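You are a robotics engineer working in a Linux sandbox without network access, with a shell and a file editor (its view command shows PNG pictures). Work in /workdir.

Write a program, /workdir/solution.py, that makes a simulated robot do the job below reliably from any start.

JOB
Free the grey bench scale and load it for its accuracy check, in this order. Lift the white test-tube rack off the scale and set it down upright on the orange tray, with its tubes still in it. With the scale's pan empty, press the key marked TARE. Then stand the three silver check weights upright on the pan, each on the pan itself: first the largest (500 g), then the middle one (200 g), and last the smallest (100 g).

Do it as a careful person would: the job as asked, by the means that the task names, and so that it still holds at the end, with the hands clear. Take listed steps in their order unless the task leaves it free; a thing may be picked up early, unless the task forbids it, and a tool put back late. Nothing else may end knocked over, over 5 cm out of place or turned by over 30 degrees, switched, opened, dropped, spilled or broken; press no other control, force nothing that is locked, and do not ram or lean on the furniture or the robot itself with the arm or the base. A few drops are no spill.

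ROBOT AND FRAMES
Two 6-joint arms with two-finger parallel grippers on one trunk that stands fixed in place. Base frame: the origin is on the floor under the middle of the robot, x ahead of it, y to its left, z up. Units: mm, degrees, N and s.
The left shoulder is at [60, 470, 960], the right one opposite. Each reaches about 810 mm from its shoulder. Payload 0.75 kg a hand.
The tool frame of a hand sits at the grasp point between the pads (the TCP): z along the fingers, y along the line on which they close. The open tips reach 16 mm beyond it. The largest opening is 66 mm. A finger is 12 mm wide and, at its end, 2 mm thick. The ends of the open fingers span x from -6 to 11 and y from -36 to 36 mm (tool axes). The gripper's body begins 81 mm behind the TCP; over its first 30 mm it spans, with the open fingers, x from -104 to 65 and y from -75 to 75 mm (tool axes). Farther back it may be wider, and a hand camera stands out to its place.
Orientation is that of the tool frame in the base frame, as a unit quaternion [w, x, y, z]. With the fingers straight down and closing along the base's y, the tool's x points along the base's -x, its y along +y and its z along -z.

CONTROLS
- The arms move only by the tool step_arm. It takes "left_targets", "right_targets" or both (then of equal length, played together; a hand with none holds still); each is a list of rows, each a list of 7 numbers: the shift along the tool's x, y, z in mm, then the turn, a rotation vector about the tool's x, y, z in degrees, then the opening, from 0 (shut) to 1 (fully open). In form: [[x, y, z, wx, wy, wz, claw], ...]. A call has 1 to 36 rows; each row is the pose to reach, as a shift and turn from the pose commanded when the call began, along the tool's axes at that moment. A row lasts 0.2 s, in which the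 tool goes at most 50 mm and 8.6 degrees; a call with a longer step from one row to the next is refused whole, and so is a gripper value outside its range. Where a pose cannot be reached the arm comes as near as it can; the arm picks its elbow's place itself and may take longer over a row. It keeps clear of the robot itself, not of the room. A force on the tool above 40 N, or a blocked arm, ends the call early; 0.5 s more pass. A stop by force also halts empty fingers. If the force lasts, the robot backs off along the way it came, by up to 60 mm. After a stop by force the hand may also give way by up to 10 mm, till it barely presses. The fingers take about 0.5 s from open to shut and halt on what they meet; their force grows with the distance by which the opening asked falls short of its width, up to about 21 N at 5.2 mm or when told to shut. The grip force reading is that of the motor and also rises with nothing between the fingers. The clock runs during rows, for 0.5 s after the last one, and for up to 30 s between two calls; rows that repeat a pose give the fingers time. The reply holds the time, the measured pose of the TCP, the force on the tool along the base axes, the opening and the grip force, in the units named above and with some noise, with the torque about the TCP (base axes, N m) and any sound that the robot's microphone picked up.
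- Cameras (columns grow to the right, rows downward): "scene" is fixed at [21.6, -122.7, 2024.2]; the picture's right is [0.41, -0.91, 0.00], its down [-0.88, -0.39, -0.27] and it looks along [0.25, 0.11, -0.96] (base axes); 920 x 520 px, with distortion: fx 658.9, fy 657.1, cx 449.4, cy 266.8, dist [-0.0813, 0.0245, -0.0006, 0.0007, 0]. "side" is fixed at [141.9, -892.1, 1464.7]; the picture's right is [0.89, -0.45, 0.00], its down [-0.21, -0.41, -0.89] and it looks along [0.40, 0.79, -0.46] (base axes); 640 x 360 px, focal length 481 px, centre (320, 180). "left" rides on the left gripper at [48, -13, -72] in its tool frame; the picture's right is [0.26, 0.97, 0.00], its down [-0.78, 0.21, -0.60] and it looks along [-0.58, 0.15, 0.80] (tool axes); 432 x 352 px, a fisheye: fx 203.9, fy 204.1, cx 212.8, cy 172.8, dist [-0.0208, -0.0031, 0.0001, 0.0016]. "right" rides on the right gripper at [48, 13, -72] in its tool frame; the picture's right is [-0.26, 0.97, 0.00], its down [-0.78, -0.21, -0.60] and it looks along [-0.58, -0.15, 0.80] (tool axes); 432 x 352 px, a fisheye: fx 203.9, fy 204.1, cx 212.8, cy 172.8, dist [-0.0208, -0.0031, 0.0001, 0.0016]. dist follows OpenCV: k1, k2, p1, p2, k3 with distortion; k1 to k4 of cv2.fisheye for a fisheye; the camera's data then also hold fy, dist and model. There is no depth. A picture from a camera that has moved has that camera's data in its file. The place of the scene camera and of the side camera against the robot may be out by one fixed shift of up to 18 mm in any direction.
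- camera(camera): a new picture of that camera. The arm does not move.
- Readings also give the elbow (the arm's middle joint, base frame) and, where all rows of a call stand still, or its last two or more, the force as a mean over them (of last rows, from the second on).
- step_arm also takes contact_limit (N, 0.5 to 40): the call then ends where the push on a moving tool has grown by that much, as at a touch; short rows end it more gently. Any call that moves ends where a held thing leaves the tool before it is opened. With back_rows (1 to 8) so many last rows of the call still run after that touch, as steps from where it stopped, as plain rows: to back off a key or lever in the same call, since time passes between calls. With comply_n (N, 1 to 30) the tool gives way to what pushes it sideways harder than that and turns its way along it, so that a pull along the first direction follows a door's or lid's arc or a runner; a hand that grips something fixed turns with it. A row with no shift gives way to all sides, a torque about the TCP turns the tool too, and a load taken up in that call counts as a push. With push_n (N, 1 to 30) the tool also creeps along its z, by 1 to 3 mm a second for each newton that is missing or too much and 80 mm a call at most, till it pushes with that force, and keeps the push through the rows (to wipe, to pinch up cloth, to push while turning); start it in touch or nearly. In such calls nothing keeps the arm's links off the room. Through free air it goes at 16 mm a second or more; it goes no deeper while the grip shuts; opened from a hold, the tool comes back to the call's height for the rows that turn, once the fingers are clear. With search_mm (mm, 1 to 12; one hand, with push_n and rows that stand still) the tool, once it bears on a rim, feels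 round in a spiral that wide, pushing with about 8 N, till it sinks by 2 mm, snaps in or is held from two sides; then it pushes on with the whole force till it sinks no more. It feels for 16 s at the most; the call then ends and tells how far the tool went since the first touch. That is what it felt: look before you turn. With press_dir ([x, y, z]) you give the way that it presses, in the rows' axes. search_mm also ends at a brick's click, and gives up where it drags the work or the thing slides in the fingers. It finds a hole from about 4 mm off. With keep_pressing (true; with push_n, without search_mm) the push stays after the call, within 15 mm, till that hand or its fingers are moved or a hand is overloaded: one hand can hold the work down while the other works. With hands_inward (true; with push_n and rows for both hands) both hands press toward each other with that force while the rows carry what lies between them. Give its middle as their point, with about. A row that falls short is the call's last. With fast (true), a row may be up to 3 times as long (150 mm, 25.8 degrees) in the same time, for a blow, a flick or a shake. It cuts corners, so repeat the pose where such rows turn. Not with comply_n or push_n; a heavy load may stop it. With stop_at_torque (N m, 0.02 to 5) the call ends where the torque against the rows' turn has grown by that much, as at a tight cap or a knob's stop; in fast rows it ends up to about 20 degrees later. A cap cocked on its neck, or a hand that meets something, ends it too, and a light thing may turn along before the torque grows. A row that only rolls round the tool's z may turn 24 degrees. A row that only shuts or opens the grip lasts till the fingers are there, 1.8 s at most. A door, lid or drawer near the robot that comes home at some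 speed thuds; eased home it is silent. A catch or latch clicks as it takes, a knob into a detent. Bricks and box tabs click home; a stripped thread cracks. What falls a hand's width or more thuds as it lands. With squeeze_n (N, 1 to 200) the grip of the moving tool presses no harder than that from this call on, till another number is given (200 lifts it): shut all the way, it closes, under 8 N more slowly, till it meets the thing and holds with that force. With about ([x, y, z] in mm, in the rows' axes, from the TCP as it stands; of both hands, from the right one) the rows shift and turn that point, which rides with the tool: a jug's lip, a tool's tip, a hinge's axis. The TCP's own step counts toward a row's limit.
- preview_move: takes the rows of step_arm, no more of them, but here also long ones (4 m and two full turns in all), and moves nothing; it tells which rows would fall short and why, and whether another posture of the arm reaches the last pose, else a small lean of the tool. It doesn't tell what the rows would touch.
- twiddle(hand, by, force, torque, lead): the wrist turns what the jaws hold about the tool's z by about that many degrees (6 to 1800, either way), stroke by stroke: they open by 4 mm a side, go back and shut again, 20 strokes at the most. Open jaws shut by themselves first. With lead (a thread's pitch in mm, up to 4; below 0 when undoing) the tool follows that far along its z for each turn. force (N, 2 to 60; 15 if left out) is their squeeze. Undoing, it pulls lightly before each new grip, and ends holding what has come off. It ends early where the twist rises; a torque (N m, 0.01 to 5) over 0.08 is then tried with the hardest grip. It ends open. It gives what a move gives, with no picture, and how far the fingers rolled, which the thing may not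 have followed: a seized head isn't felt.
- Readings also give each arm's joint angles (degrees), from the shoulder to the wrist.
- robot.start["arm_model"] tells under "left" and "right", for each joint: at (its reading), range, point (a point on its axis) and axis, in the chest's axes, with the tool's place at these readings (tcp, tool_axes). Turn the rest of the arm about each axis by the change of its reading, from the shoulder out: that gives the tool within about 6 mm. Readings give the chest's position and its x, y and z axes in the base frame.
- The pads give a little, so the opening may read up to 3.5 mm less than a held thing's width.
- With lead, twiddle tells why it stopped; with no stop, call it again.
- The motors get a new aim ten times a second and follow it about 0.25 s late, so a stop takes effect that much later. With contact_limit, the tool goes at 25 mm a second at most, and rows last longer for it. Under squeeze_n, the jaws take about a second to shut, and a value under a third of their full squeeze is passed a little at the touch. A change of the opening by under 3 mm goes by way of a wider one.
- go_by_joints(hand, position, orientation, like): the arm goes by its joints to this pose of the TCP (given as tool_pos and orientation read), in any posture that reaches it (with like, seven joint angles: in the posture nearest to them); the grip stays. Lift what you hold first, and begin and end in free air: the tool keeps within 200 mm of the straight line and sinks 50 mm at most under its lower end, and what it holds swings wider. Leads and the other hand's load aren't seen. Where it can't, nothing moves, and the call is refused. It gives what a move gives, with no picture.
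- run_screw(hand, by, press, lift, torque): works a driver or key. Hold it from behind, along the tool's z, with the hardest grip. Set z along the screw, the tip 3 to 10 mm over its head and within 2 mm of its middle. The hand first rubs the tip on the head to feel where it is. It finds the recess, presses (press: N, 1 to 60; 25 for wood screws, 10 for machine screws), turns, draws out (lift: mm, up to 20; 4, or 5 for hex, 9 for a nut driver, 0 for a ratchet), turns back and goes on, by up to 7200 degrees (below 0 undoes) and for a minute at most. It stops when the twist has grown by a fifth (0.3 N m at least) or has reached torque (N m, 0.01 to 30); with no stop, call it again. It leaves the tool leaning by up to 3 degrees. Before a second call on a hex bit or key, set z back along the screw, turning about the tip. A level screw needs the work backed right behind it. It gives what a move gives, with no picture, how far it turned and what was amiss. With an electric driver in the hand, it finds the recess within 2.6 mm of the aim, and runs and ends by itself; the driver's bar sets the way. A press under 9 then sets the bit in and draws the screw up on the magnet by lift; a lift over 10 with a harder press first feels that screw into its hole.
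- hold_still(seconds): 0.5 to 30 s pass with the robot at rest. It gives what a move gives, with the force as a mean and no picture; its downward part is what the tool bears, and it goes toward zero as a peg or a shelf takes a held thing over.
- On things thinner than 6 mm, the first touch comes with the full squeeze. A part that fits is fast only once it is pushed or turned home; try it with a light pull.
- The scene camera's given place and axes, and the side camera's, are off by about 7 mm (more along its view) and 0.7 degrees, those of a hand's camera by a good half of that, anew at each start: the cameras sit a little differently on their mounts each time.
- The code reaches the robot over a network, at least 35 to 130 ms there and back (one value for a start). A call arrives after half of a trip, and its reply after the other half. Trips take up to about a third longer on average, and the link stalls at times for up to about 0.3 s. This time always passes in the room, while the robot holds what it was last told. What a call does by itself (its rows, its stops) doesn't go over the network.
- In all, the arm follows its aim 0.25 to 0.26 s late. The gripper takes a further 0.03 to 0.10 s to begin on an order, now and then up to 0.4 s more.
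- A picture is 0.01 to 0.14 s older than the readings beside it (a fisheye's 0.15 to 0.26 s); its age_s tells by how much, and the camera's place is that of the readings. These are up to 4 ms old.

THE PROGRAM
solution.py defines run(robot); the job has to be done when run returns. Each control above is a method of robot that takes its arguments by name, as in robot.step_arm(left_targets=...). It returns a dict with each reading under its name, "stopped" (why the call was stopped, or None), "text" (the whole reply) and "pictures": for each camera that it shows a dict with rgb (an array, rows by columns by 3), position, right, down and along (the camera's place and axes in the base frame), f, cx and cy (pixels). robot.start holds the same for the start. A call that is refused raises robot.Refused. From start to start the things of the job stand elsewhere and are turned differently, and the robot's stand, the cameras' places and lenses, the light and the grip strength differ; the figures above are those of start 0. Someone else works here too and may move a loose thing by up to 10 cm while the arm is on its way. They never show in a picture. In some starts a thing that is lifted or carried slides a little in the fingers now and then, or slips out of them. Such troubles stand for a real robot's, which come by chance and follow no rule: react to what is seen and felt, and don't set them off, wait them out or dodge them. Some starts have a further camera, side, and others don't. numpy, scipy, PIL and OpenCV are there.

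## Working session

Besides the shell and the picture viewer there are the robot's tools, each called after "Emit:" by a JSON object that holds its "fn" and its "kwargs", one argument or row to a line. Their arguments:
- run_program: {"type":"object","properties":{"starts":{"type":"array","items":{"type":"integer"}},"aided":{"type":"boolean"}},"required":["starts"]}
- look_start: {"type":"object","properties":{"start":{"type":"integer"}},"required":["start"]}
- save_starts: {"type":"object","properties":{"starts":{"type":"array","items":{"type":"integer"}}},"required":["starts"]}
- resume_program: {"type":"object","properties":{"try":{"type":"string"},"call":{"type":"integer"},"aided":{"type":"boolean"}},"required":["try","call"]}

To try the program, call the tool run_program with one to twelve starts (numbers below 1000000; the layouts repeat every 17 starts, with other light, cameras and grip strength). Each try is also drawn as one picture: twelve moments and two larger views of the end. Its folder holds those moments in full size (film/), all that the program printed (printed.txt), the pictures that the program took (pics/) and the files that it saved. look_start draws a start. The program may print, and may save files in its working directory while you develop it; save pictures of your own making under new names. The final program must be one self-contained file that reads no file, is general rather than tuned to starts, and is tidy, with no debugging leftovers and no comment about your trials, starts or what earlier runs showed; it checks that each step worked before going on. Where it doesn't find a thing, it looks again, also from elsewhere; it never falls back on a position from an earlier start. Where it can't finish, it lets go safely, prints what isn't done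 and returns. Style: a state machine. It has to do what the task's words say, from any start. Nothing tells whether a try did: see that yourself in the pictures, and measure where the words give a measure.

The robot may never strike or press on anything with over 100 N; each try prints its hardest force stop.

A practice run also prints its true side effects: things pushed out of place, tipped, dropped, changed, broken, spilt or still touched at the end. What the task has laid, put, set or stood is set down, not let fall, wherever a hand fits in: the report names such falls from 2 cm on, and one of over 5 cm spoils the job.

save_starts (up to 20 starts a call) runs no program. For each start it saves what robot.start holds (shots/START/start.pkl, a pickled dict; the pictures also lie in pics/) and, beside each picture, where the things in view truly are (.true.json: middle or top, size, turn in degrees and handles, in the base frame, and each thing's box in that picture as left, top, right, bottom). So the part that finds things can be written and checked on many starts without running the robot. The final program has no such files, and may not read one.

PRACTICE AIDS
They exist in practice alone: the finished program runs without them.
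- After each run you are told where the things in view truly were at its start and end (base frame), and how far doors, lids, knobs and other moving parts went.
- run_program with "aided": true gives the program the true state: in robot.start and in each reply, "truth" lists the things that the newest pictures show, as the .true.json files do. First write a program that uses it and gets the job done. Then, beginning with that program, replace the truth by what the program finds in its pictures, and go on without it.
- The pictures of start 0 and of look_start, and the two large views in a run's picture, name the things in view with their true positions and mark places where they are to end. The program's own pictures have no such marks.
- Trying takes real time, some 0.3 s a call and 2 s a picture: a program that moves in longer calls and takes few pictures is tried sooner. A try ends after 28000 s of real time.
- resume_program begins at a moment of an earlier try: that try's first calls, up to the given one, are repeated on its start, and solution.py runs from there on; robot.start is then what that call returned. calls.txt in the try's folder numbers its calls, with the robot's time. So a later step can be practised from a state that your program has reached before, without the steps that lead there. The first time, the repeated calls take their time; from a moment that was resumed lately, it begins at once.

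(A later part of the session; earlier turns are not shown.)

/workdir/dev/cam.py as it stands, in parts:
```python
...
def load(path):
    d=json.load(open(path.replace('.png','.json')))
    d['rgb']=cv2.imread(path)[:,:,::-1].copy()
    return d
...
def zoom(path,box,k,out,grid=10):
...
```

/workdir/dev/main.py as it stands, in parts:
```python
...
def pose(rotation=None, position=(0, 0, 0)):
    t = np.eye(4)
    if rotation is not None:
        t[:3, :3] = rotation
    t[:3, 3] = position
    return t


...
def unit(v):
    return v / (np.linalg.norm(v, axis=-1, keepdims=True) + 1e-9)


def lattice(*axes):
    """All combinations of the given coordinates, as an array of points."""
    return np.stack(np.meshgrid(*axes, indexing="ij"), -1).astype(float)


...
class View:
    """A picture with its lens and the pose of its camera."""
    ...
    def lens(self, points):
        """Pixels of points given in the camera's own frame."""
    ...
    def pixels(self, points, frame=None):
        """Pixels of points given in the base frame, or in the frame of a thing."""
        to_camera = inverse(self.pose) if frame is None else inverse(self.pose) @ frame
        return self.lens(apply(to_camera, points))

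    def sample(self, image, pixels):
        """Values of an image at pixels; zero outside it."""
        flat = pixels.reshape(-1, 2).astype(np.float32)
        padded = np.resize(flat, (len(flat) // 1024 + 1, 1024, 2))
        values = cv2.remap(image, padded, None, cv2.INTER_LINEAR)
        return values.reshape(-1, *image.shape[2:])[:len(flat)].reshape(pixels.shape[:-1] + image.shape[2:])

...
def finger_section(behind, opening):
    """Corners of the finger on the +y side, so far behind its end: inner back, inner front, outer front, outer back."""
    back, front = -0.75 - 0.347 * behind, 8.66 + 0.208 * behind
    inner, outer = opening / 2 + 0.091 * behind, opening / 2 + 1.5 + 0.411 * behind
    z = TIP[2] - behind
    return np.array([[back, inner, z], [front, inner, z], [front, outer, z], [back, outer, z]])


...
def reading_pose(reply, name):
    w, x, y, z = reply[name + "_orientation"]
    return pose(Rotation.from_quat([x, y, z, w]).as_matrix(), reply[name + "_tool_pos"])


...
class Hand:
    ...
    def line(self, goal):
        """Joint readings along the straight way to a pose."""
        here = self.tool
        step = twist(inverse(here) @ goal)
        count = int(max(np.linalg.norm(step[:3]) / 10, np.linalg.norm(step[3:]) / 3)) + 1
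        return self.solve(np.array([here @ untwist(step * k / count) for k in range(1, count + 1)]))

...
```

```bash
cd /workdir; cat dev/cam.py dev/mont.py dev/summ.py; python dev/summ.py; python -c "
import json;print(json.dumps(json.load(open('shots/0/pics/000_scene.true.json')),indent=0)[:3500])"
```

```text
import json, numpy as np, cv2
from scipy.spatial.transform import Rotation as Rot
def load(path):
    d=json.load(open(path.replace('.png','.json')))
    d['rgb']=cv2.imread(path)[:,:,::-1].copy()
    return d
def pose(p):
    return np.array([p['right'],p['down'],p['along']],float).T, np.array(p['position'],float)
def projc(p,X):
    x,y,z=X[...,0],X[...,1],X[...,2]
    d=p.get('dist',[0]*5)
    if p.get('model')=='fisheye':
        r=np.hypot(x,y)+1e-9; t=np.arctan2(r,z); t2=t*t
        s=t*(1+t2*(d[0]+t2*(d[1]+t2*(d[2]+t2*d[3]))))/r; u,v=x*s,y*s
    else:
        a,b=x/z,y/z; r2=a*a+b*b; s=1+r2*(d[0]+r2*(d[1]+r2*d[4]))
        u=a*s+2*d[2]*a*b+d[3]*(r2+2*a*a); v=b*s+d[2]*(r2+2*b*b)+2*d[3]*a*b
    return np.stack([p['f']*u+p['cx'],p.get('fy',p['f'])*v+p['cy']],-1)
def proj(p,X,R=None,t=None):
    if R is None: R,t=pose(p)
    return projc(p,(np.asarray(X,float)-t)@R)
def zoom(path,box,k,out,grid=10):
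    im=cv2.imread(path); x0,y0,x1,y1=box
    c=cv2.resize(im[y0:y1,x0:x1],None,fx=k,fy=k,interpolation=cv2.INTER_CUBIC)
    for x in range((x0//grid+1)*grid,x1,grid):
        X=int((x-x0+.5)*k); cv2.line(c,(X,0),(X,8),(0,255,255),1)
        if x%(2*grid)==0: cv2.putText(c,str(x),(X-12,22),0,.45,(0,0,255),1)
    for y in range((y0//grid+1)*grid,y1,grid):
        Y=int((y-y0+.5)*k); cv2.line(c,(0,Y),(8,Y),(0,255,255),1)
        if y%(2*grid)==0: cv2.putText(c,str(y),(10,Y+4),0,.45,(0,0,255),1)
    cv2.imwrite(out,c); return c
import sys
from PIL import Image, ImageDraw
def mont(files,out,cols=3,w=600):
    ims=[Image.open(f).convert('RGB') for f in files]
    ims=[i.resize((w,int(i.height*w/i.width)),Image.LANCZOS) for i in ims]
    h=max(i.height for i in ims); rows=(len(ims)+cols-1)//cols
    im=Image.new('RGB',(w*min(cols,len(ims)),h*rows))
    for k,i in enumerate(ims):
        ImageDraw.Draw(i).text((3,3),files[k].split('/')[-1],fill=(255,255,0))
        im.paste(i,((k%cols)*w,(k//cols)*h))
    im.save(out)
if __name__=='__main__':
    mont(sys.argv[3:],'/workdir/dev/a.png',int(sys.argv[1]),int(sys.argv[2]))
import json,glob,pickle,sys
import numpy as np
for s in range(17):
    th={}
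    tubes=set()
    for c in ['scene','right','left','side']:
        try: d=json.load(open(f'shots/{s}/pics/000_{c}.true.json'))
        except: continue
        for t in d['things']:
            if 'tube' in t['name'] and 'rack' not in t['name']:
                if 'cap' in t['name']: tubes.add(tuple(t['centre']))
            else: th[t['name']]=t
    st=pickle.load(open(f'shots/{s}/start.pkl','rb'))
    print('== start',s,list(st['pictures']),st['left_tool_pos'],st['right_tool_pos'],st['pictures']['scene']['position'],st['pictures']['scene']['along'],st['pictures']['scene']['f'], st['chest position'])
    for n,t in th.items():
        print('   ',n,t.get('centre',t.get('top')),t.get('size'),t.get('yaw'),t.get('handles',''),t.get('foot_top_z',''),t.get('axis',''))
    print('    tubes',sorted(tubes))
== start 0 ['scene', 'right', 'left', 'side'] [300.4, 469.7, 1183.6] [279.0, -219.1, 1186.0] [  21.6 -122.7 2024.2] [ 0.2484  0.1117 -0.9622] 658.9 [0.0, -0.0, 960.0]
    test-tube rack [510.0, -158.0, 997.0] [127.0, 250.0, 70.0] -180.0 [[510.0, -39.0, 1014.0], [510.0, -278.0, 1014.0]] [962.0, 1032.0] 
    orange tray [508.0, 254.0, 859.0] [207.0, 309.0, 19.0] -99.0  [850.0, 869.0] 
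    tare key [300.0, -227.0, 902.0] None None [[299.0, -227.0, 904.0]]  [0.57, 0.0, -0.82]
    large check weight [531.0, -424.0, 884.0] [37.0, 36.0, 69.0] -43.0  [850.0, 919.0] 
    scale pan [480.0, -158.0, 961.0] [280.0, 210.0] -90.0   
    middle check weight [611.0, -437.0, 875.0] [27.0, 26.0, 51.0] -29.0  [850.0, 901.0] 
    small check weight [329.0, 75.0, 870.0] [21.0, 21.0, 40.0] -156.0  [850.0, 890.0] 
    tubes [(458.0, -188.0, 1079.0), (500.0, -267.0, 1079.0), (500.0, -148.0, 1079.0), (541.0, -208.0, 1079.0), (562.0, -148.0, 1079.0)]
== start 1 ['scene', 'right', 'left', 'side'] [300.8, 469.8, 1182.1] [271.0, -319.3, 1186.3] [ 507.3  287.9 2021.5] [-0.0758 -0.2885 -0.9545] 483.0 [-0.1, -0.0, 959.9]
    test-tube rack [460.0, -165.0, 997.0] [127.0, 250.0, 70.0] 180.0 [[460.0, -46.0, 1014.0], [460.0, -285.0, 1014.0]] [962.0, 1032.0] 
    orange tray [458.0, 274.0, 859.0] [207.0, 309.0, 19.0] -172.0  [850.0, 869.0] 
    tare key [250.0, -234.0, 902.0] None None [[249.0, -234.0, 904.0]]  [0.57, 0.0, -0.82]
    large check weight [361.0, -480.0, 884.0] [37.0, 36.0, 69.0] 101.0  [850.0, 919.0] 
    scale pan [430.0, -165.0, 961.0] [280.0, 210.0] -90.0   
    middle check weight [622.0, -425.0, 875.0] [27.0, 26.0, 51.0] 16.0  [850.0, 901.0] 
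    small check weight [316.0, 68.0, 870.0] [21.0, 21.0, 40.0] 95.0  [850.0, 890.0] 
    tubes [(408.0, -195.0, 1079.0), (450.0, -274.0, 1079.0), (450.0, -155.0, 1079.0), (491.0, -215.0, 1079.0), (512.0, -155.0, 1079.0)]
== start 2 ['scene', 'right', 'left', 'side'] [300.9, 469.7, 1184.1] [255.5, -331.9, 1186.3] [ 476.6 -127.5 2062.8] [-0.152  -0.0321 -0.9879] 590.4 [-0.1, -0.0, 960.1]
    test-tube rack [460.0, -214.0, 997.0] [127.0, 250.0, 70.0] 180.0 [[460.0, -95.0, 1014.0], [460.0, -334.0, 1014.0]] [962.0, 1032.0] 
    orange tray [484.0, 168.0, 859.0] [207.0, 309.0, 19.0] 94.0  [850.0, 869.0] 
    tare key [250.0, -283.0, 902.0] None None [[249.0, -283.0, 904.0]]  [0.57, 0.0, -0.82]
    large check weight [398.0, -549.0, 884.0] [37.0, 36.0, 69.0] -111.0  [850.0, 919.0] 
    scale pan [430.0, -214.0, 961.0] [280.0, 210.0] -90.0   
    middle check weight [455.0, -481.0, 875.0] [27.0, 26.0, 51.0] 35.0  [850.0, 901.0] 
    small check weight [294.0, 75.0, 870.0] [21.0, 21.0, 40.0] 45.0  [850.0, 890.0] 
    tubes [(408.0, -244.0, 1079.0), (450.0, -323.0, 1079.0), (450.0, -204.0, 1079.0), (491.0, -264.0, 1079.0), (512.0, -204.0, 1079.0)]
== start 3 ['scene', 'right', 'left', 'side'] [301.3, 469.5, 1183.9] [250.8, -381.5, 1186.9] [ 648.8 -116.6 2097.2] [-0.2945  0.0529 -0.9542] 658.9 [-0.1, -0.0, 959.8]
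    test-tube rack [460.0, -317.0, 997.0] [127.0, 250.0, 70.0] 180.0 [[460.0, -198.0, 1014.0], [460.0, -437.0, 1014.0]] [962.0, 1032.0] 
    orange tray [411.0, 121.0, 859.0] [207.0, 309.0, 19.0] 133.0  [850.0, 869.0] 
    tare key [250.0, -386.0, 902.0] None None [[249.0, -386.0, 904.0]]  [0.57, 0.0, -0.82]
    large check weight [473.0, -532.0, 884.0] [37.0, 36.0, 69.0] -73.0  [850.0, 919.0] 
    scale pan [430.0, -317.0, 961.0] [280.0, 210.0] -90.0   
    middle check weight [472.0, -665.0, 875.0] [27.0, 26.0, 51.0] 125.0  [850.0, 901.0] 
    small check weight [323.0, -133.0, 870.0] [21.0, 21.0, 40.0] -1.0  [850.0, 890.0] 
    tubes [(408.0, -347.0, 1079.0), (450.0, -426.0, 1079.0), (450.0, -307.0, 1079.0), (491.0, -367.0, 1079.0), (512.0, -307.0, 1079.0)]
== start 4 ['scene', 'right', 'left', 'side'] [300.6, 470.4, 1183.1] [267.5, -321.6, 1186.5] [ 675.8 -150.5 2105. ] [-0.193   0.1007 -0.976 ] 505.7 [-0.1, 0.3, 960.0]
    test-tube rack [510.0, -320.0, 997.0] [127.0, 250.0, 70.0] 180.0 [[510.0, -201.0, 1014.0], [510.0, -440.0, 1014.0]] [962.0, 1032.0] 
    orange tray [514.0, 121.0, 859.0] [207.0, 309.0, 19.0] -80.0  [850.0, 869.0] 
    tare key [300.0, -389.0, 902.0] None None [[299.0, -389.0, 904.0]]  [0.57, 0.0, -0.82]
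    large check weight [545.0, -528.0, 884.0] [37.0, 36.0, 69.0] -107.0  [850.0, 919.0] 
    scale pan [480.0, -320.0, 961.0] [280.0, 210.0] -90.0   
    middle check weight [644.0, -579.0, 875.0] [27.0, 26.0, 51.0] -78.0  [850.0, 901.0] 
    small check weight [426.0, -143.0, 870.0] [21.0, 21.0, 40.0] 26.0  [850.0, 890.0] 
    scale power key [300.0, -245.0, 902.0] None None [[299.0, -245.0, 904.0]]  [0.57, 0.0, -0.82]
    tubes [(458.0, -350.0, 1079.0), (500.0, -429.0, 1079.0), (500.0, -310.0, 1079.0), (541.0, -370.0, 1079.0), (562.0, -310.0, 1079.0)]
== start 5 ['scene', 'right', 'left', 'side'] [300.5, 469.9, 1183.1] [252.0, -334.6, 1186.5] [ 604.4   23.9 2064.9] [-0.3717 -0.0396 -0.9275] 658.9 [-0.0, -0.0, 960.0]
    test-tube rack [410.0, -233.0, 997.0] [127.0, 250.0, 70.0] 180.0 [[410.0, -114.0, 1014.0], [410.0, -353.0, 1014.0]] [962.0, 1032.0] 
    orange tray [365.0, 227.0, 859.0] [207.0, 309.0, 19.0] -148.0  [850.0, 869.0] 
    tare key [200.0, -302.0, 902.0] None None [[199.0, -302.0, 904.0]]  [0.57, 0.0, -0.82]
    large check weight [290.0, -524.0, 884.0] [37.0, 36.0, 69.0] 30.0  [850.0, 919.0] 
    scale pan [380.0, -233.0, 961.0] [280.0, 210.0] -90.0   
    middle check weight [462.0, -574.0, 875.0] [27.0, 26.0, 51.0] 119.0  [850.0, 901.0] 
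    small check weight [372.0, -16.0, 870.0] [21.0, 21.0, 40.0] 40.0  [850.0, 890.0] 
    tubes [(358.0, -263.0, 1079.0), (400.0, -342.0, 1079.0), (400.0, -223.0, 1079.0), (441.0, -283.0, 1079.0), (462.0, -223.0, 1079.0)]
== start 6 ['scene', 'right', 'left', 'side'] [300.6, 470.0, 1158.1] [274.3, -224.1, 1185.8] [ 317.2  104.8 2002.3] [-0.0298 -0.1925 -0.9808] 458.6 [0.1, -0.2, 960.0]
    test-tube rack [510.0, -140.0, 997.0] [127.0, 250.0, 70.0] 180.0 [[510.0, -21.0, 1014.0], [510.0, -260.0, 1014.0]] [962.0, 1032.0] 
    orange tray [500.0, 190.0, 859.0] [207.0, 309.0, 19.0] 0.0  [850.0, 869.0] 
    tare key [300.0, -209.0, 902.0] None None [[299.0, -209.0, 904.0]]  [0.57, 0.0, -0.82]
    large check weight [341.0, -362.0, 884.0] [37.0, 36.0, 69.0] -49.0  [850.0, 919.0] 
    scale pan [480.0, -140.0, 961.0] [280.0, 210.0] -90.0   
    middle check weight [500.0, -339.0, 875.0] [27.0, 26.0, 51.0] -61.0  [850.0, 901.0] 
    small check weight [347.0, 122.0, 870.0] [21.0, 21.0, 40.0] -149.0  [850.0, 890.0] 
    tubes [(458.0, -170.0, 1079.0), (500.0, -249.0, 1079.0), (500.0, -130.0, 1079.0), (541.0, -190.0, 1079.0), (562.0, -130.0, 1079.0)]
== start 7 ['scene', 'right', 'left', 'side'] [300.7, 470.2, 1183.4] [287.4, -304.7, 1186.3] [ 571.6 -405.3 2034.3] [-0.1493  0.159  -0.9759] 539.8 [0.0, 0.0, 960.1]
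    test-tube rack [510.0, -252.0, 997.0] [127.0, 250.0, 70.0] 180.0 [[510.0, -133.0, 1014.0], [510.0, -372.0, 1014.0]] [962.0, 1032.0] 
    orange tray [560.0, 193.0, 859.0] [207.0, 309.0, 19.0] 166.0  [850.0, 869.0] 
    tare key [300.0, -321.0, 902.0] None None [[299.0, -321.0, 904.0]]  [0.57, 0.0, -0.82]
    large check weight [540.0, -528.0, 884.0] [37.0, 36.0, 69.0] 90.0  [850.0, 919.0] 
    scale pan [480.0, -252.0, 961.0] [280.0, 210.0] -90.0   
    middle check weight [651.0, -512.0, 875.0] [27.0, 26.0, 51.0] 103.0  [850.0, 901.0] 
    small check weight [320.0, 75.0, 870.0] [21.0, 21.0, 40.0] -145.0  [850.0, 890.0] 
    tubes [(458.0, -282.0, 1079.0), (500.0, -361.0, 1079.0), (500.0, -242.0, 1079.0), (541.0, -302.0, 1079.0), (562.0, -242.0, 1079.0)]
== start 8 ['scene', 'right', 'left', 'side'] [300.6, 469.8, 1185.2] [298.7, -293.0, 1186.3] [  74.6 -300.2 1992.3] [ 0.2682  0.1564 -0.9506] 658.9 [-0.1, 0.1, 959.9]
    test-tube rack [510.0, -140.0, 997.0] [127.0, 250.0, 70.0] 180.0 [[510.0, -21.0, 1014.0], [510.0, -260.0, 1014.0]] [962.0, 1032.0] 
    orange tray [496.0, 223.0, 859.0] [207.0, 309.0, 19.0] -12.0  [850.0, 869.0] 
    tare key [300.0, -209.0, 902.0] None None [[299.0, -209.0, 904.0]]  [0.57, 0.0, -0.82]
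    large check weight [492.0, -481.0, 884.0] [37.0, 36.0, 69.0] 119.0  [850.0, 919.0] 
    scale pan [480.0, -140.0, 961.0] [280.0, 210.0] -90.0   
    middle check weight [578.0, -356.0, 875.0] [27.0, 26.0, 51.0] 118.0  [850.0, 901.0] 
    small check weight [335.0, 187.0, 870.0] [21.0, 21.0, 40.0] 108.0  [850.0, 890.0] 
    tubes [(458.0, -170.0, 1079.0), (500.0, -249.0, 1079.0), (500.0, -130.0, 1079.0), (541.0, -190.0, 1079.0), (562.0, -130.0, 1079.0)]
== start 9 ['scene', 'right', 'left', 'side'] [300.7, 469.8, 1158.3] [279.2, -218.9, 1210.6] [ 736.9  149.3 2015.9] [-0.3609 -0.1374 -0.9224] 648.8 [-0.0, -0.0, 960.0]
    test-tube rack [560.0, -169.0, 997.0] [127.0, 250.0, 70.0] 180.0 [[560.0, -50.0, 1014.0], [560.0, -289.0, 1014.0]] [962.0, 1032.0] 
    orange tray [548.0, 179.0, 859.0] [207.0, 309.0, 19.0] -177.0  [850.0, 869.0] 
    tare key [350.0, -238.0, 902.0] None None [[349.0, -238.0, 904.0]]  [0.57, 0.0, -0.82]
    large check weight [596.0, -424.0, 884.0] [37.0, 36.0, 69.0] -73.0  [850.0, 919.0] 
    scale pan [530.0, -169.0, 961.0] [280.0, 210.0] -90.0   
    middle check weight [586.0, -508.0, 875.0] [27.0, 26.0, 51.0] -38.0  [850.0, 901.0] 
    small check weight [411.0, 109.0, 870.0] [21.0, 21.0, 40.0] -7.0  [850.0, 890.0] 
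    scale power key [350.0, -94.0, 902.0] None None [[349.0, -94.0, 904.0]]  [0.57, 0.0, -0.82]
    tubes [(508.0, -199.0, 1079.0), (550.0, -278.0, 1079.0), (550.0, -159.0, 1079.0), (591.0, -219.0, 1079.0), (612.0, -159.0, 1079.0)]
== start 10 ['scene', 'right', 'left', 'side'] [294.4, 342.0, 1186.1] [300.3, -470.0, 1158.4] [ 550.9  364.4 2265.6] [-0.1441  0.0607 -0.9877] 658.9 [0.0, -0.1, 960.2]
    test-tube rack [510.0, 501.0, 997.0] [127.0, 250.0, 70.0] -180.0 [[510.0, 620.0, 1014.0], [510.0, 381.0, 1014.0]] [962.0, 1032.0] 
    orange tray [500.0, 831.0, 859.0] [207.0, 309.0, 19.0] 0.0  [850.0, 869.0] 
    tare key [300.0, 432.0, 902.0] None None [[299.0, 432.0, 904.0]]  [0.57, 0.0, -0.82]
    large check weight [321.0, 301.0, 884.0] [37.0, 36.0, 69.0] 117.0  [850.0, 919.0] 
    scale pan [480.0, 501.0, 961.0] [280.0, 210.0] -90.0   
    middle check weight [663.0, 322.0, 875.0] [27.0, 26.0, 51.0] -54.0  [850.0, 901.0] 
    small check weight [364.0, 845.0, 870.0] [21.0, 21.0, 40.0] 138.0  [850.0, 890.0] 
    spray bottle trigger [533.0, -570.0, 1075.0] None None [[526.0, -570.0, 1070.0]]  [0.0, -1.0, 0.0]
    sponge [365.0, -445.0, 866.0] None None   
    tubes [(458.0, 471.0, 1079.0), (500.0, 392.0, 1079.0), (500.0, 511.0, 1079.0), (541.0, 451.0, 1079.0)]
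== start 11 ['scene', 'right', 'left', 'side'] [300.5, 469.7, 1158.7] [280.3, -217.0, 1185.2] [ 539.2  -47.2 2080.6] [-0.1522  0.0306 -0.9879] 601.1 [-0.2, -0.0, 959.9]
    test-tube rack [510.0, -135.0, 997.0] [127.0, 250.0, 70.0] -180.0 [[510.0, -16.0, 1014.0], [510.0, -255.0, 1014.0]] [962.0, 1032.0] 
    orange tray [552.0, 245.0, 859.0] [207.0, 309.0, 19.0] -164.0  [850.0, 869.0] 
    tare key [300.0, -204.0, 902.0] None None [[299.0, -204.0, 904.0]]  [0.57, 0.0, -0.82]
    large check weight [322.0, -403.0, 884.0] [37.0, 36.0, 69.0] -142.0  [850.0, 919.0] 
    scale pan [480.0, -135.0, 961.0] [280.0, 210.0] -90.0   
    middle check weight [634.0, -437.0, 875.0] [27.0, 26.0, 51.0] 22.0  [850.0, 901.0] 
    small check weight [335.0, 112.0, 870.0] [21.0, 21.0, 40.0] 23.0  [850.0, 890.0] 
    tubes [(458.0, -165.0, 1079.0), (500.0, -244.0, 1079.0), (500.0, -125.0, 1079.0), (541.0, -185.0, 1079.0), (562.0, -125.0, 1079.0)]
== start 12 ['scene', 'right', 'left', 'side'] [300.6, 470.1, 1182.7] [245.9, -338.3, 1186.9] [ 562.8   29.  2071.8] [-0.2456 -0.1885 -0.9509] 658.9 [0.0, -0.1, 960.0]
    test-tube rack [410.0, -185.0, 997.0] [127.0, 250.0, 70.0] -180.0 [[410.0, -66.0, 1014.0], [410.0, -305.0, 1014.0]] [962.0, 1032.0] 
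    orange tray [400.0, 145.0, 859.0] [207.0, 309.0, 19.0] 0.0  [850.0, 869.0] 
    tare key [200.0, -254.0, 902.0] None None [[199.0, -254.0, 904.0]]  [0.57, 0.0, -0.82]
    large check weight [441.0, -461.0, 884.0] [37.0, 36.0, 69.0] 131.0  [850.0, 919.0] 
    scale pan [380.0, -185.0, 961.0] [280.0, 210.0] -90.0   
    middle check weight [532.0, -485.0, 875.0] [27.0, 26.0, 51.0] 105.0  [850.0, 901.0] 
    small check weight [255.0, 61.0, 870.0] [21.0, 21.0, 40.0] 5.0  [850.0, 890.0] 
    tubes [(358.0, -215.0, 1079.0), (400.0, -294.0, 1079.0), (400.0, -175.0, 1079.0), (441.0, -235.0, 1079.0), (462.0, -175.0, 1079.0)]
== start 13 ['scene', 'right', 'left', 'side'] [274.9, 316.4, 1186.0] [300.6, -469.5, 1157.8] [ 466.9  166.1 2142.4] [-0.1217  0.0026 -0.9926] 658.9 [0.0, -0.1, 960.1]
    test-tube rack [541.0, 180.0, 997.0] [127.0, 250.0, 70.0] -180.0 [[541.0, 299.0, 1014.0], [541.0, 60.0, 1014.0]] [962.0, 1032.0] 
    orange tray [533.0, 545.0, 859.0] [207.0, 309.0, 19.0] 0.0  [850.0, 869.0] 
    tare key [331.0, 111.0, 902.0] None None [[330.0, 111.0, 904.0]]  [0.57, 0.0, -0.82]
    large check weight [412.0, -110.0, 884.0] [37.0, 36.0, 69.0] -66.0  [850.0, 919.0] 
    scale pan [511.0, 180.0, 961.0] [280.0, 210.0] -90.0   
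    middle check weight [588.0, -52.0, 875.0] [27.0, 26.0, 51.0] -9.0  [850.0, 901.0] 
    small check weight [330.0, 436.0, 870.0] [21.0, 21.0, 40.0] -9.0  [850.0, 890.0] 
    scale power key [331.0, 255.0, 902.0] None None [[330.0, 255.0, 904.0]]  [0.57, 0.0, -0.82]
    stirring rod [305.0, -500.0, 853.0] [250.0, 7.0, 7.0] -84.0  [850.0, 857.0] 
    lab beaker [520.0, -470.0, 897.0] [75.0, 71.0, 95.0] -90.0  [850.0, 945.0] 
    tubes [(489.0, 150.0, 1079.0), (531.0, 71.0, 1079.0), (531.0, 190.0, 1079.0), (572.0, 130.0, 1079.0), (593.0, 190.0, 1079.0)]
== start 14 ['scene', 'right', 'left', 'side'] [300.1, 470.1, 1158.0] [271.4, -318.0, 1186.2] [ 323.4 -179.5 2037.9] [-0.0369  0.0687 -0.997 ] 513.8 [0.1, -0.0, 960.0]
    test-tube rack [510.0, -161.0, 997.0] [127.0, 250.0, 70.0] 180.0 [[510.0, -42.0, 1014.0], [510.0, -281.0, 1014.0]] [962.0, 1032.0] 
    orange tray [500.0, 169.0, 859.0] [207.0, 309.0, 19.0] 0.0  [850.0, 869.0] 
    tare key [300.0, -230.0, 902.0] None None [[299.0, -230.0, 904.0]]  [0.57, 0.0, -0.82]
    large check weight [396.0, -475.0, 884.0] [37.0, 36.0, 69.0] 120.0  [850.0, 919.0] 
    scale pan [480.0, -161.0, 961.0] [280.0, 210.0] -90.0   
    middle check weight [455.0, -473.0, 875.0] [27.0, 26.0, 51.0] -161.0  [850.0, 901.0] 
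    small check weight [364.0, 202.0, 870.0] [21.0, 21.0, 40.0] -35.0  [850.0, 890.0] 
    tubes [(458.0, -191.0, 1079.0), (500.0, -270.0, 1079.0), (500.0, -151.0, 1079.0), (541.0, -211.0, 1079.0), (562.0, -151.0, 1079.0)]
== start 15 ['scene', 'right', 'left', 'side'] [275.1, 315.7, 1186.2] [300.7, -470.0, 1158.6] [ 584.4  369.  2084.9] [-0.2428 -0.1309 -0.9612] 591.0 [-0.0, 0.0, 960.0]
    test-tube rack [510.0, 188.0, 997.0] [127.0, 250.0, 70.0] -180.0 [[510.0, 307.0, 1014.0], [510.0, 68.0, 1014.0]] [962.0, 1032.0] 
    orange tray [528.0, 528.0, 859.0] [207.0, 309.0, 19.0] -173.0  [850.0, 869.0] 
    tare key [300.0, 119.0, 902.0] None None [[299.0, 119.0, 904.0]]  [0.57, 0.0, -0.82]
    large check weight [316.0, -2.0, 884.0] [37.0, 36.0, 69.0] 95.0  [850.0, 919.0] 
    scale pan [480.0, 188.0, 961.0] [280.0, 210.0] -90.0   
    middle check weight [520.0, -61.0, 875.0] [27.0, 26.0, 51.0] -95.0  [850.0, 901.0] 
    small check weight [347.0, 501.0, 870.0] [21.0, 21.0, 40.0] -78.0  [850.0, 890.0] 
    scale power key [300.0, 263.0, 902.0] None None [[299.0, 263.0, 904.0]]  [0.57, 0.0, -0.82]
    tubes [(458.0, 158.0, 1079.0), (500.0, 79.0, 1079.0), (500.0, 198.0, 1079.0), (541.0, 138.0, 1079.0), (562.0, 198.0, 1079.0)]
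== start 16 ['scene', 'right', 'left', 'side'] [300.3, 470.5, 1158.6] [289.8, -203.9, 1184.7] [ 532.4  170.5 2043.3] [-0.1203 -0.167  -0.9786] 560.4 [-0.1, 0.1, 960.0]
    test-tube rack [460.0, -103.0, 997.0] [127.0, 250.0, 70.0] -180.0 [[460.0, 16.0, 1014.0], [460.0, -223.0, 1014.0]] [962.0, 1032.0] 
    orange tray [515.0, 253.0, 859.0] [207.0, 309.0, 19.0] 174.0  [850.0, 869.0] 
    tare key [250.0, -172.0, 902.0] None None [[249.0, -172.0, 904.0]]  [0.57, 0.0, -0.82]
    large check weight [476.0, -369.0, 884.0] [37.0, 36.0, 69.0] 69.0  [850.0, 919.0] 
    scale pan [430.0, -103.0, 961.0] [280.0, 210.0] -90.0   
    middle check weight [562.0, -425.0, 875.0] [27.0, 26.0, 51.0] 101.0  [850.0, 901.0] 
    small check weight [288.0, 140.0, 870.0] [21.0, 21.0, 40.0] -34.0  [850.0, 890.0] 
    tubes [(408.0, -133.0, 1079.0), (450.0, -212.0, 1079.0), (450.0, -93.0, 1079.0), (491.0, -153.0, 1079.0), (512.0, -93.0, 1079.0)]
{
"time_s": 0.0,
"things": [
{
"name": "test-tube rack",
"centre": [
510.0,
-158.0,
997.0
],
"size": [
127.0,
250.0,
70.0
],
"yaw": -180.0,
"tilt": 0,
"foot_top_z": [
962.0,
1032.0
],
"handles": [
[
510.0,
-39.0,
1014.0
],
[
510.0,
-278.0,
1014.0
]
],
"box": [
495,
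119,
663,
237
]
},
{
"name": "orange tray",
"centre": [
508.0,
254.0,
859.0
],
"size": [
207.0,
309.0,
19.0
],
"yaw": -99.0,
"tilt": 0,
"foot_top_z": [
850.0,
869.0
],
"box": [
285,
55,
452,
219
]
},
{
"name": "tare key",
"centre": [
300.0,
-227.0,
902.0
],
"handles": [
[
299.0,
-227.0,
904.0
]
],
"moves": "slides",
"axis": [
0.57,
0.0,
-0.82
],
"now": -0.0,
"shut_open": [
0.0,
2.0
],
"box": [
550,
314,
575,
331
]
},
{
"name": "large check weight",
"centre": [
531.0,
-424.0,
884.0
],
"size": [
37.0,
36.0,
69.0
],
"yaw": -43.0,
"tilt": 0,
"foot_top_z": [
850.0,
919.0
],
"box": [
690,
242,
720,
268
]
},
{
"name": "scale pan",
"top": [
480.0,
-158.0,
961.0
],
"size": [
280.0,
210.0
],
"yaw": -90.0
},
{
"name": "middle check weight",
"centre": [
611.0,
-437.0,
875.0
],
"size": [
27.0,
26.0,
51.0
],
"yaw": -29.0,
"tilt": 0,
"foot_top_z": [
850.0,
901.0
],
"box": [
710,
212,
733,
233
]
},
{
"name": "small check weight",
"centre": [
329.0,
75.0,
870.0
],
"size": [
21.0,
21.0,
40.0
],
"yaw": -156.0,
"tilt": 0,
"foot_top_z": [
850.0,
890.0
],
"box": [
408,
240,
420,
256
]
},
{
"name": "tube cap",
"centre": [
458.0,
-188.0,
1079.0
],
"size": [
22.0,
22.0,
12.0
],
"yaw": -133.0,
"tilt": 0,
"foot_top_z": [
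1073.0,
1085.0
],
"box": [
587,
192,
603,
207
]
},
{
"name": "empty tube",
"centre": [
458.0,
-188.0,
1024.0
],
"size": [
17.0,
17.0,
118.0
],
"yaw": -133.0,
"tilt": 0,
"foot_top_z": [
965.0,
1083.0
],
"box": [
579,
203,
597,
225
]
},
{
"name": "tube cap",
"centre": [
500.0,
-267.0,
1079.0
],
"size": [
22.0,
22.0,
12.0
],
"yaw": -135.0,
"tilt": 0,
"foot_top_z": [
1073.0,
1085.0
],
"box": [
645,
189,
659,
204
]
},
{
"name": "tube cap",
"centre": [
500.0,
-148.0,
1079.0
],
"size": [
22.0,
22.0,
12.0
],
"yaw": 152.0,
"tilt": 0,
"foot_top_z": [
1073.0,
1085.0
],
"box": [
573,
160,
588,
176
]
},
{
"name": "waste tube",
"centre": [
500.0,
-267.0,
1024.0
],
"size": [
17.0,
17.0,
118.0
],
"yaw": -135.0,
"tilt": 0,
"foot_top_z": [
965.0,
1083.0
]
},
{
"name": "empty tube",
"centre": [
500.0,
-148.0,
1024.0
],
"size": [
17.0,
17.0,
118.0
],
"yaw": 152.0,
"tilt": 0,
"foot_top_z": [
965.0,
1083.0
],
"box": [
566,
171,
581,
194
]
},
{
"name": "tube cap",
"centre": [
541.0,
-208.0,
1079.0
],
"size": [
22.0,
22.0,
12.0
],
"yaw": 134.0,
"tilt": 0,
"foot_top_z": [
1073.0,
1085.0
],
"box": [
616,
153,
632,
168
]
},
{
"name": "balance tube",
"centre": [
541.0,
-208.0,
1024.0
],
"size": [
17.0,
17.0,
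118.0
],
"yaw": 134.0,
"tilt": 0,
"foot_top_z": [
965.0,
1083.0
],
"box": [
607,
164,
625,
187
]
},
{
"name": "tube cap",
"centre": [
562.0,
-148.0,
1079.0
],
"size": [
22.0,
22.0,
12.0
],
"yaw": 130.0,
"tilt": 0,
"foot_top_z": [
1073.0,
1085.0
],
"box": [
586,
128,
602,
143
]
}
]
}
```

View /workdir/start0/pics/000_scene.png

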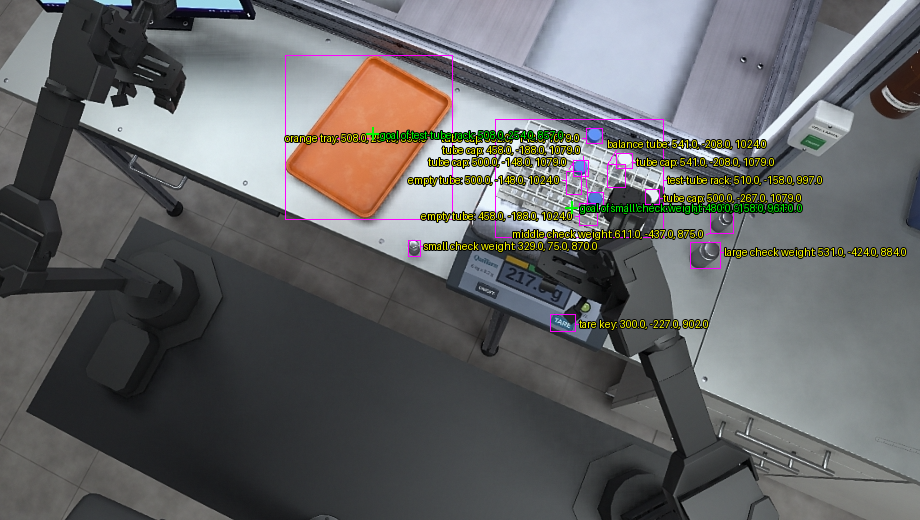

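View /workdir/start0/pics/000_side.png

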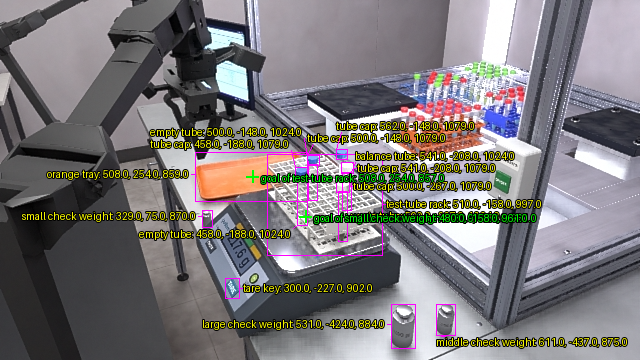

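```bash
cd /workdir; cat > dev/green.py <<'E'
import sys; sys.path.insert(0,'dev')
from main import *
import pickle,json
def rays(v,px):
    from scipy.optimize import least_squares
    r=least_squares(lambda a:v.lens(np.r_[a,1.0])-px,[0,0]).x
    return v.pose[:3,3],unit(v.pose[:3,:3]@np.r_[r,1])
def truth(s):
    th={}
    for c in ['scene','right','left','side']:
        for t in json.load(open(f'shots/{s}/pics/000_{c}.true.json'))['things']: th[t['name']]=t
    return th
if __name__=='__main__':
  for s in range(17):
    st=pickle.load(open(f'shots/{s}/start.pkl','rb')); th=truth(s); pan=np.array(th['scale pan']['top'])
    out=[]
    for cam in ['scene','side']:
        v=View(st['pictures'][cam]); hsv=cv2.cvtColor(st['pictures'][cam]['rgb'],cv2.COLOR_RGB2HSV)
        m=((hsv[...,0]>60)&(hsv[...,0]<85)&(hsv[...,1]>110)&(hsv[...,2]>60)).astype(np.uint8)
        n,l,stt,c=cv2.connectedComponentsWithStats(m)
        r=[]
        for k in range(1,n):
            if stt[k,4]>12:
                o,d=rays(v,c[k]); p=o+d*(1050-o[2])/d[2]
                r.append(((p-pan)[:2].round().tolist(),int(stt[k,4])))
        out.append(r[:4])
    print(s,pan,out)
E
python dev/green.py; python dev/mont.py 3 640 shots/{1,4,10,11,13,7}/pics/000_side.png
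```

```text
0 [ 480. -158.  961.] [[([239.0, -315.0], 151), ([-157.0, 33.0], 20)], [([319.0, -178.0], 169), ([-166.0, -147.0], 40)]]
1 [ 430. -165.  961.] [[], [([475.0, -120.0], 106), ([-302.0, -35.0], 28)]]
2 [ 430. -214.  961.] [[([-124.0, 2.0], 26)], [([265.0, -179.0], 140)]]
3 [ 430. -317.  961.] [[], []]
4 [ 480. -320.  961.] [[], []]
5 [ 380. -233.  961.] [[], [([464.0, -198.0], 41), ([410.0, -203.0], 33), ([-282.0, -59.0], 37)]]
6 [ 480. -140.  961.] [[([-120.0, 27.0], 23)], [([-335.0, -70.0], 16)]]
7 [ 480. -252.  961.] [[([-95.0, -9.0], 39)], [([504.0, 316.0], 103), ([-218.0, -243.0], 30)]]
8 [ 480. -140.  961.] [[([247.0, -230.0], 129), ([-142.0, -13.0], 90)], [([287.0, -48.0], 25)]]
9 [ 530. -169.  961.] [[], [([320.0, -155.0], 22)]]
10 [480. 501. 961.] [[([-121.0, -35.0], 61), ([-120.0, -860.0], 26), ([-93.0, -879.0], 14), ([-91.0, -902.0], 52)], []]
11 [ 480. -135.  961.] [[], []]
12 [ 380. -185.  961.] [[], []]
13 [511. 180. 961.] [[([-117.0, -4.0], 59)], []]
14 [ 480. -161.  961.] [[([-130.0, -22.0], 40)], [([479.0, -40.0], 102), ([-247.0, -233.0], 17)]]
15 [480. 188. 961.] [[], [([485.0, -558.0], 19), ([428.0, -525.0], 13)]]
16 [ 430. -103.  961.] [[], [([-324.0, -78.0], 46)]]
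```

View /workdir/dev/a.png

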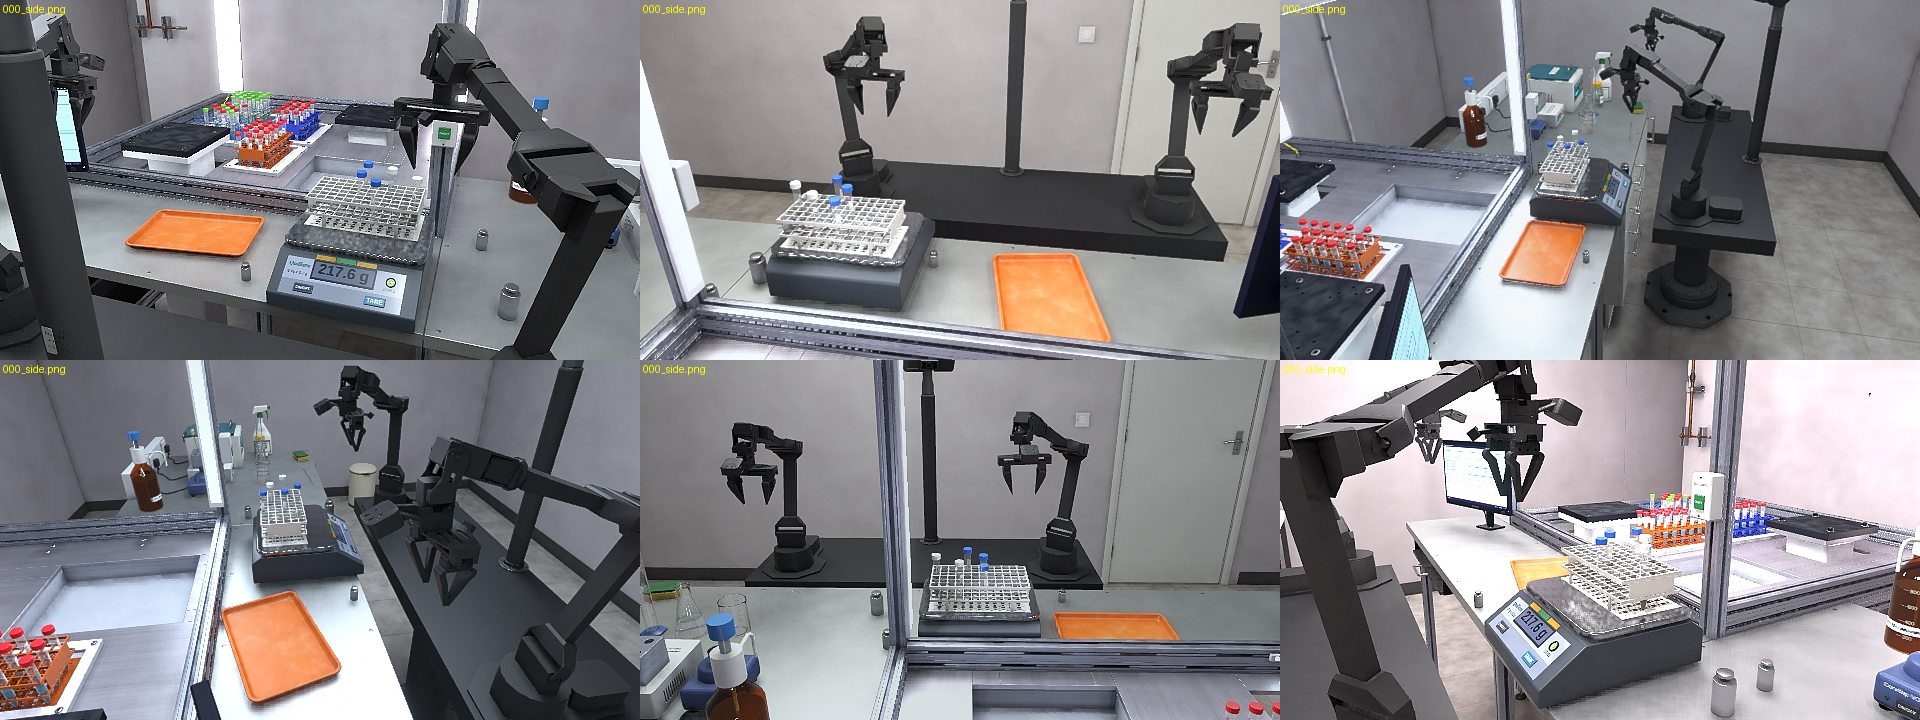

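```bash
cd /workdir; cat > dev/rect.py <<'E'
import sys; sys.path.insert(0,'dev')
from main import *
from green import truth
import pickle
def rectify(v,c,z,half=(330,620),k=1.0):
    pts=lattice(np.arange(half[0],-half[0],-k)+c[0],np.arange(half[1],-half[1],-k)+c[1],[z])[:,:,0]
    return v.sample(v.rgb,v.pixels(pts)).clip(0,255).astype(np.uint8)
if __name__=='__main__':
    ims=[]
    for s in map(int,sys.argv[1:]):
        st=pickle.load(open(f'shots/{s}/start.pkl','rb')); th=truth(s); pan=np.array(th['scale pan']['top'])
        im=rectify(View(st['pictures']['scene']),pan+[50,0,0],850,(330,480),1.5)[:,:,::-1].copy()
        for x in (200,):
            cv2.line(im,(0,int((380-x)/1.5)),(640,int((380-x)/1.5)),(0,0,255),1)
        for y in range(-400,401,100): cv2.line(im,(int((480-y)/1.5),0),(int((480-y)/1.5),10),(0,255,255),1)
        cv2.putText(im,f'{s} {pan}',(5,430),0,.6,(0,255,255),2)
        ims.append(im)
    cv2.imwrite('dev/a.png',np.vstack([np.hstack(ims[i:i+3]) for i in range(0,len(ims),3)]))
E
python dev/rect.py 0 1 4 7 8 10 11 13 9
```

```text
(no output)
```

View /workdir/dev/a.png

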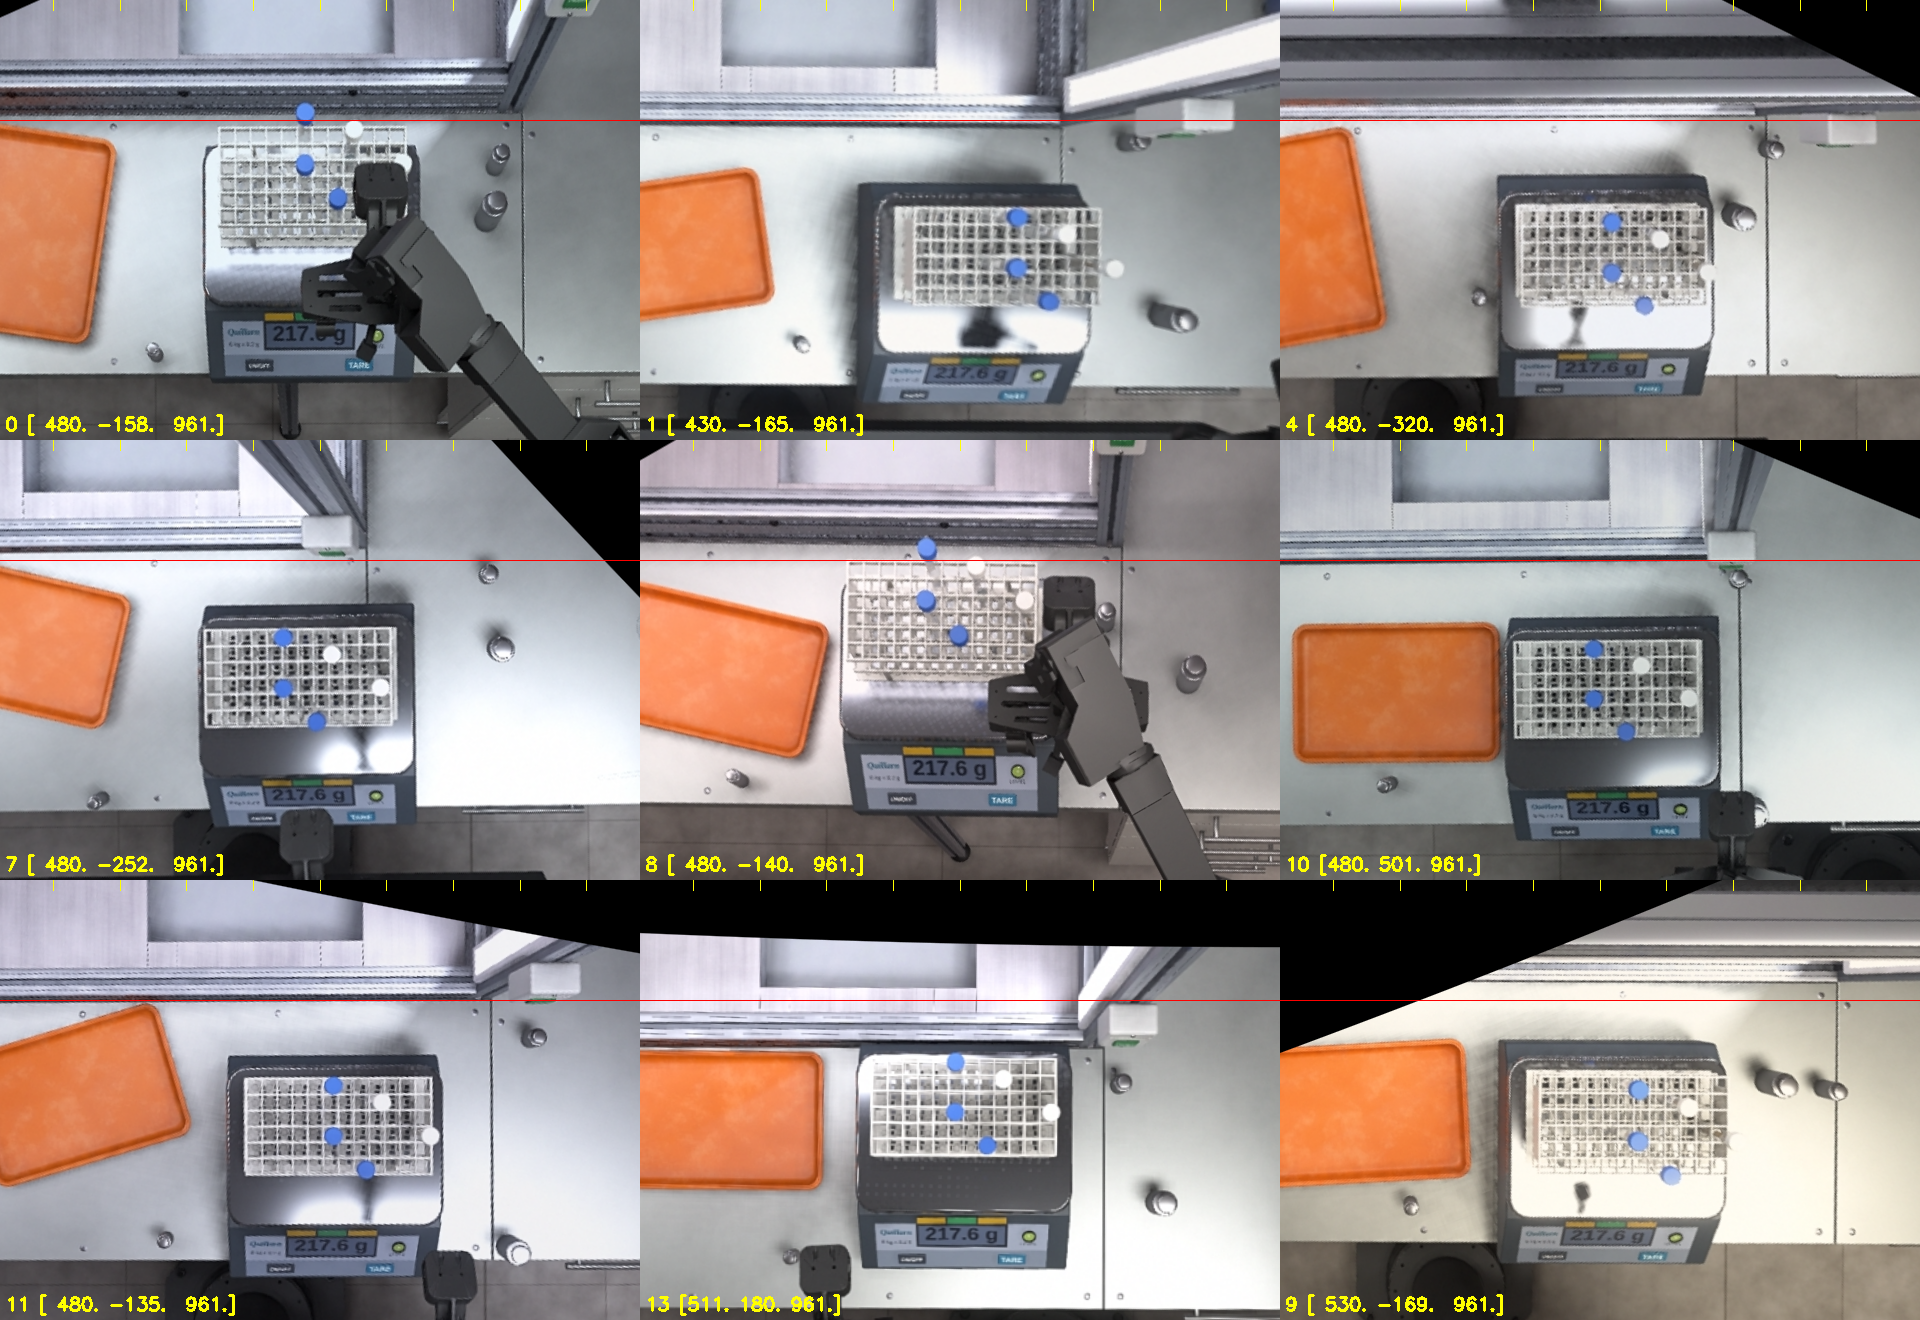

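```bash
cd /workdir; cat > dev/handm.py <<'E'
import sys; sys.path.insert(0,'dev')
from main import *
import pickle
BOX=[((-22,22),(-75,75),(-111,-81)),((-104,-22),(-24,24),(-135,-81)),((30,65),(-30,30),(-100,-66)),((-35,35),(-40,40),(-225,-111))]
ims=[]
for s,h in [(7,'right'),(11,'left'),(4,'left'),(4,'right'),(1,'right'),(13,'left')]:
    st=pickle.load(open(f'shots/{s}/start.pkl','rb')); v=View(st['pictures']['side']); T=reading_pose(st,h)
    c=v.pixels([0,0,-100],T); d=np.linalg.norm(T[:3,3]-v.pose[:3,3]); half=170*481/d; k=300/half
    M=np.array([[k,0,300-k*c[0]],[0,k,300-k*c[1]]])
    im=cv2.warpAffine((255*(v.rgb/255)**.55).astype(np.uint8)[:,:,::-1],M,(600,600),flags=cv2.INTER_CUBIC)
    P=lambda p:tuple((M@np.r_[v.pixels(p,T),1]).astype(int))
    for b in BOX:
        cs=lattice(*b).reshape(-1,3)
        for a in cs:
            for e in cs:
                if (a!=e).sum()==1: cv2.line(im,P(a),P(e),(0,255,255),1)
    for sd in (1,-1):
        for a,e in zip(finger_section(0,66)*[1,sd,1],finger_section(70,66)*[1,sd,1]): cv2.line(im,P(a),P(e),(0,0,255),1)
    ims.append(im)
cv2.imwrite('dev/a.png',np.vstack([np.hstack(ims[i:i+3]) for i in range(0,len(ims),3)]))
E
python dev/handm.py
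python - <<'E'
import sys; sys.path.insert(0,'dev')
from green import *
from cam import zoom
a=zoom('shots/0/pics/000_scene.png',(770,80,880,180),6,'dev/m0.png'); b=zoom('shots/0/pics/000_side.png',(450,120,560,220),6,'dev/m1.png')
c=zoom('shots/7/pics/000_side.png',(380,90,490,190),6,'dev/m1.png')
cv2.imwrite('dev/b.png',np.hstack([a,b,c]))
E
```

```text
(no output)
```

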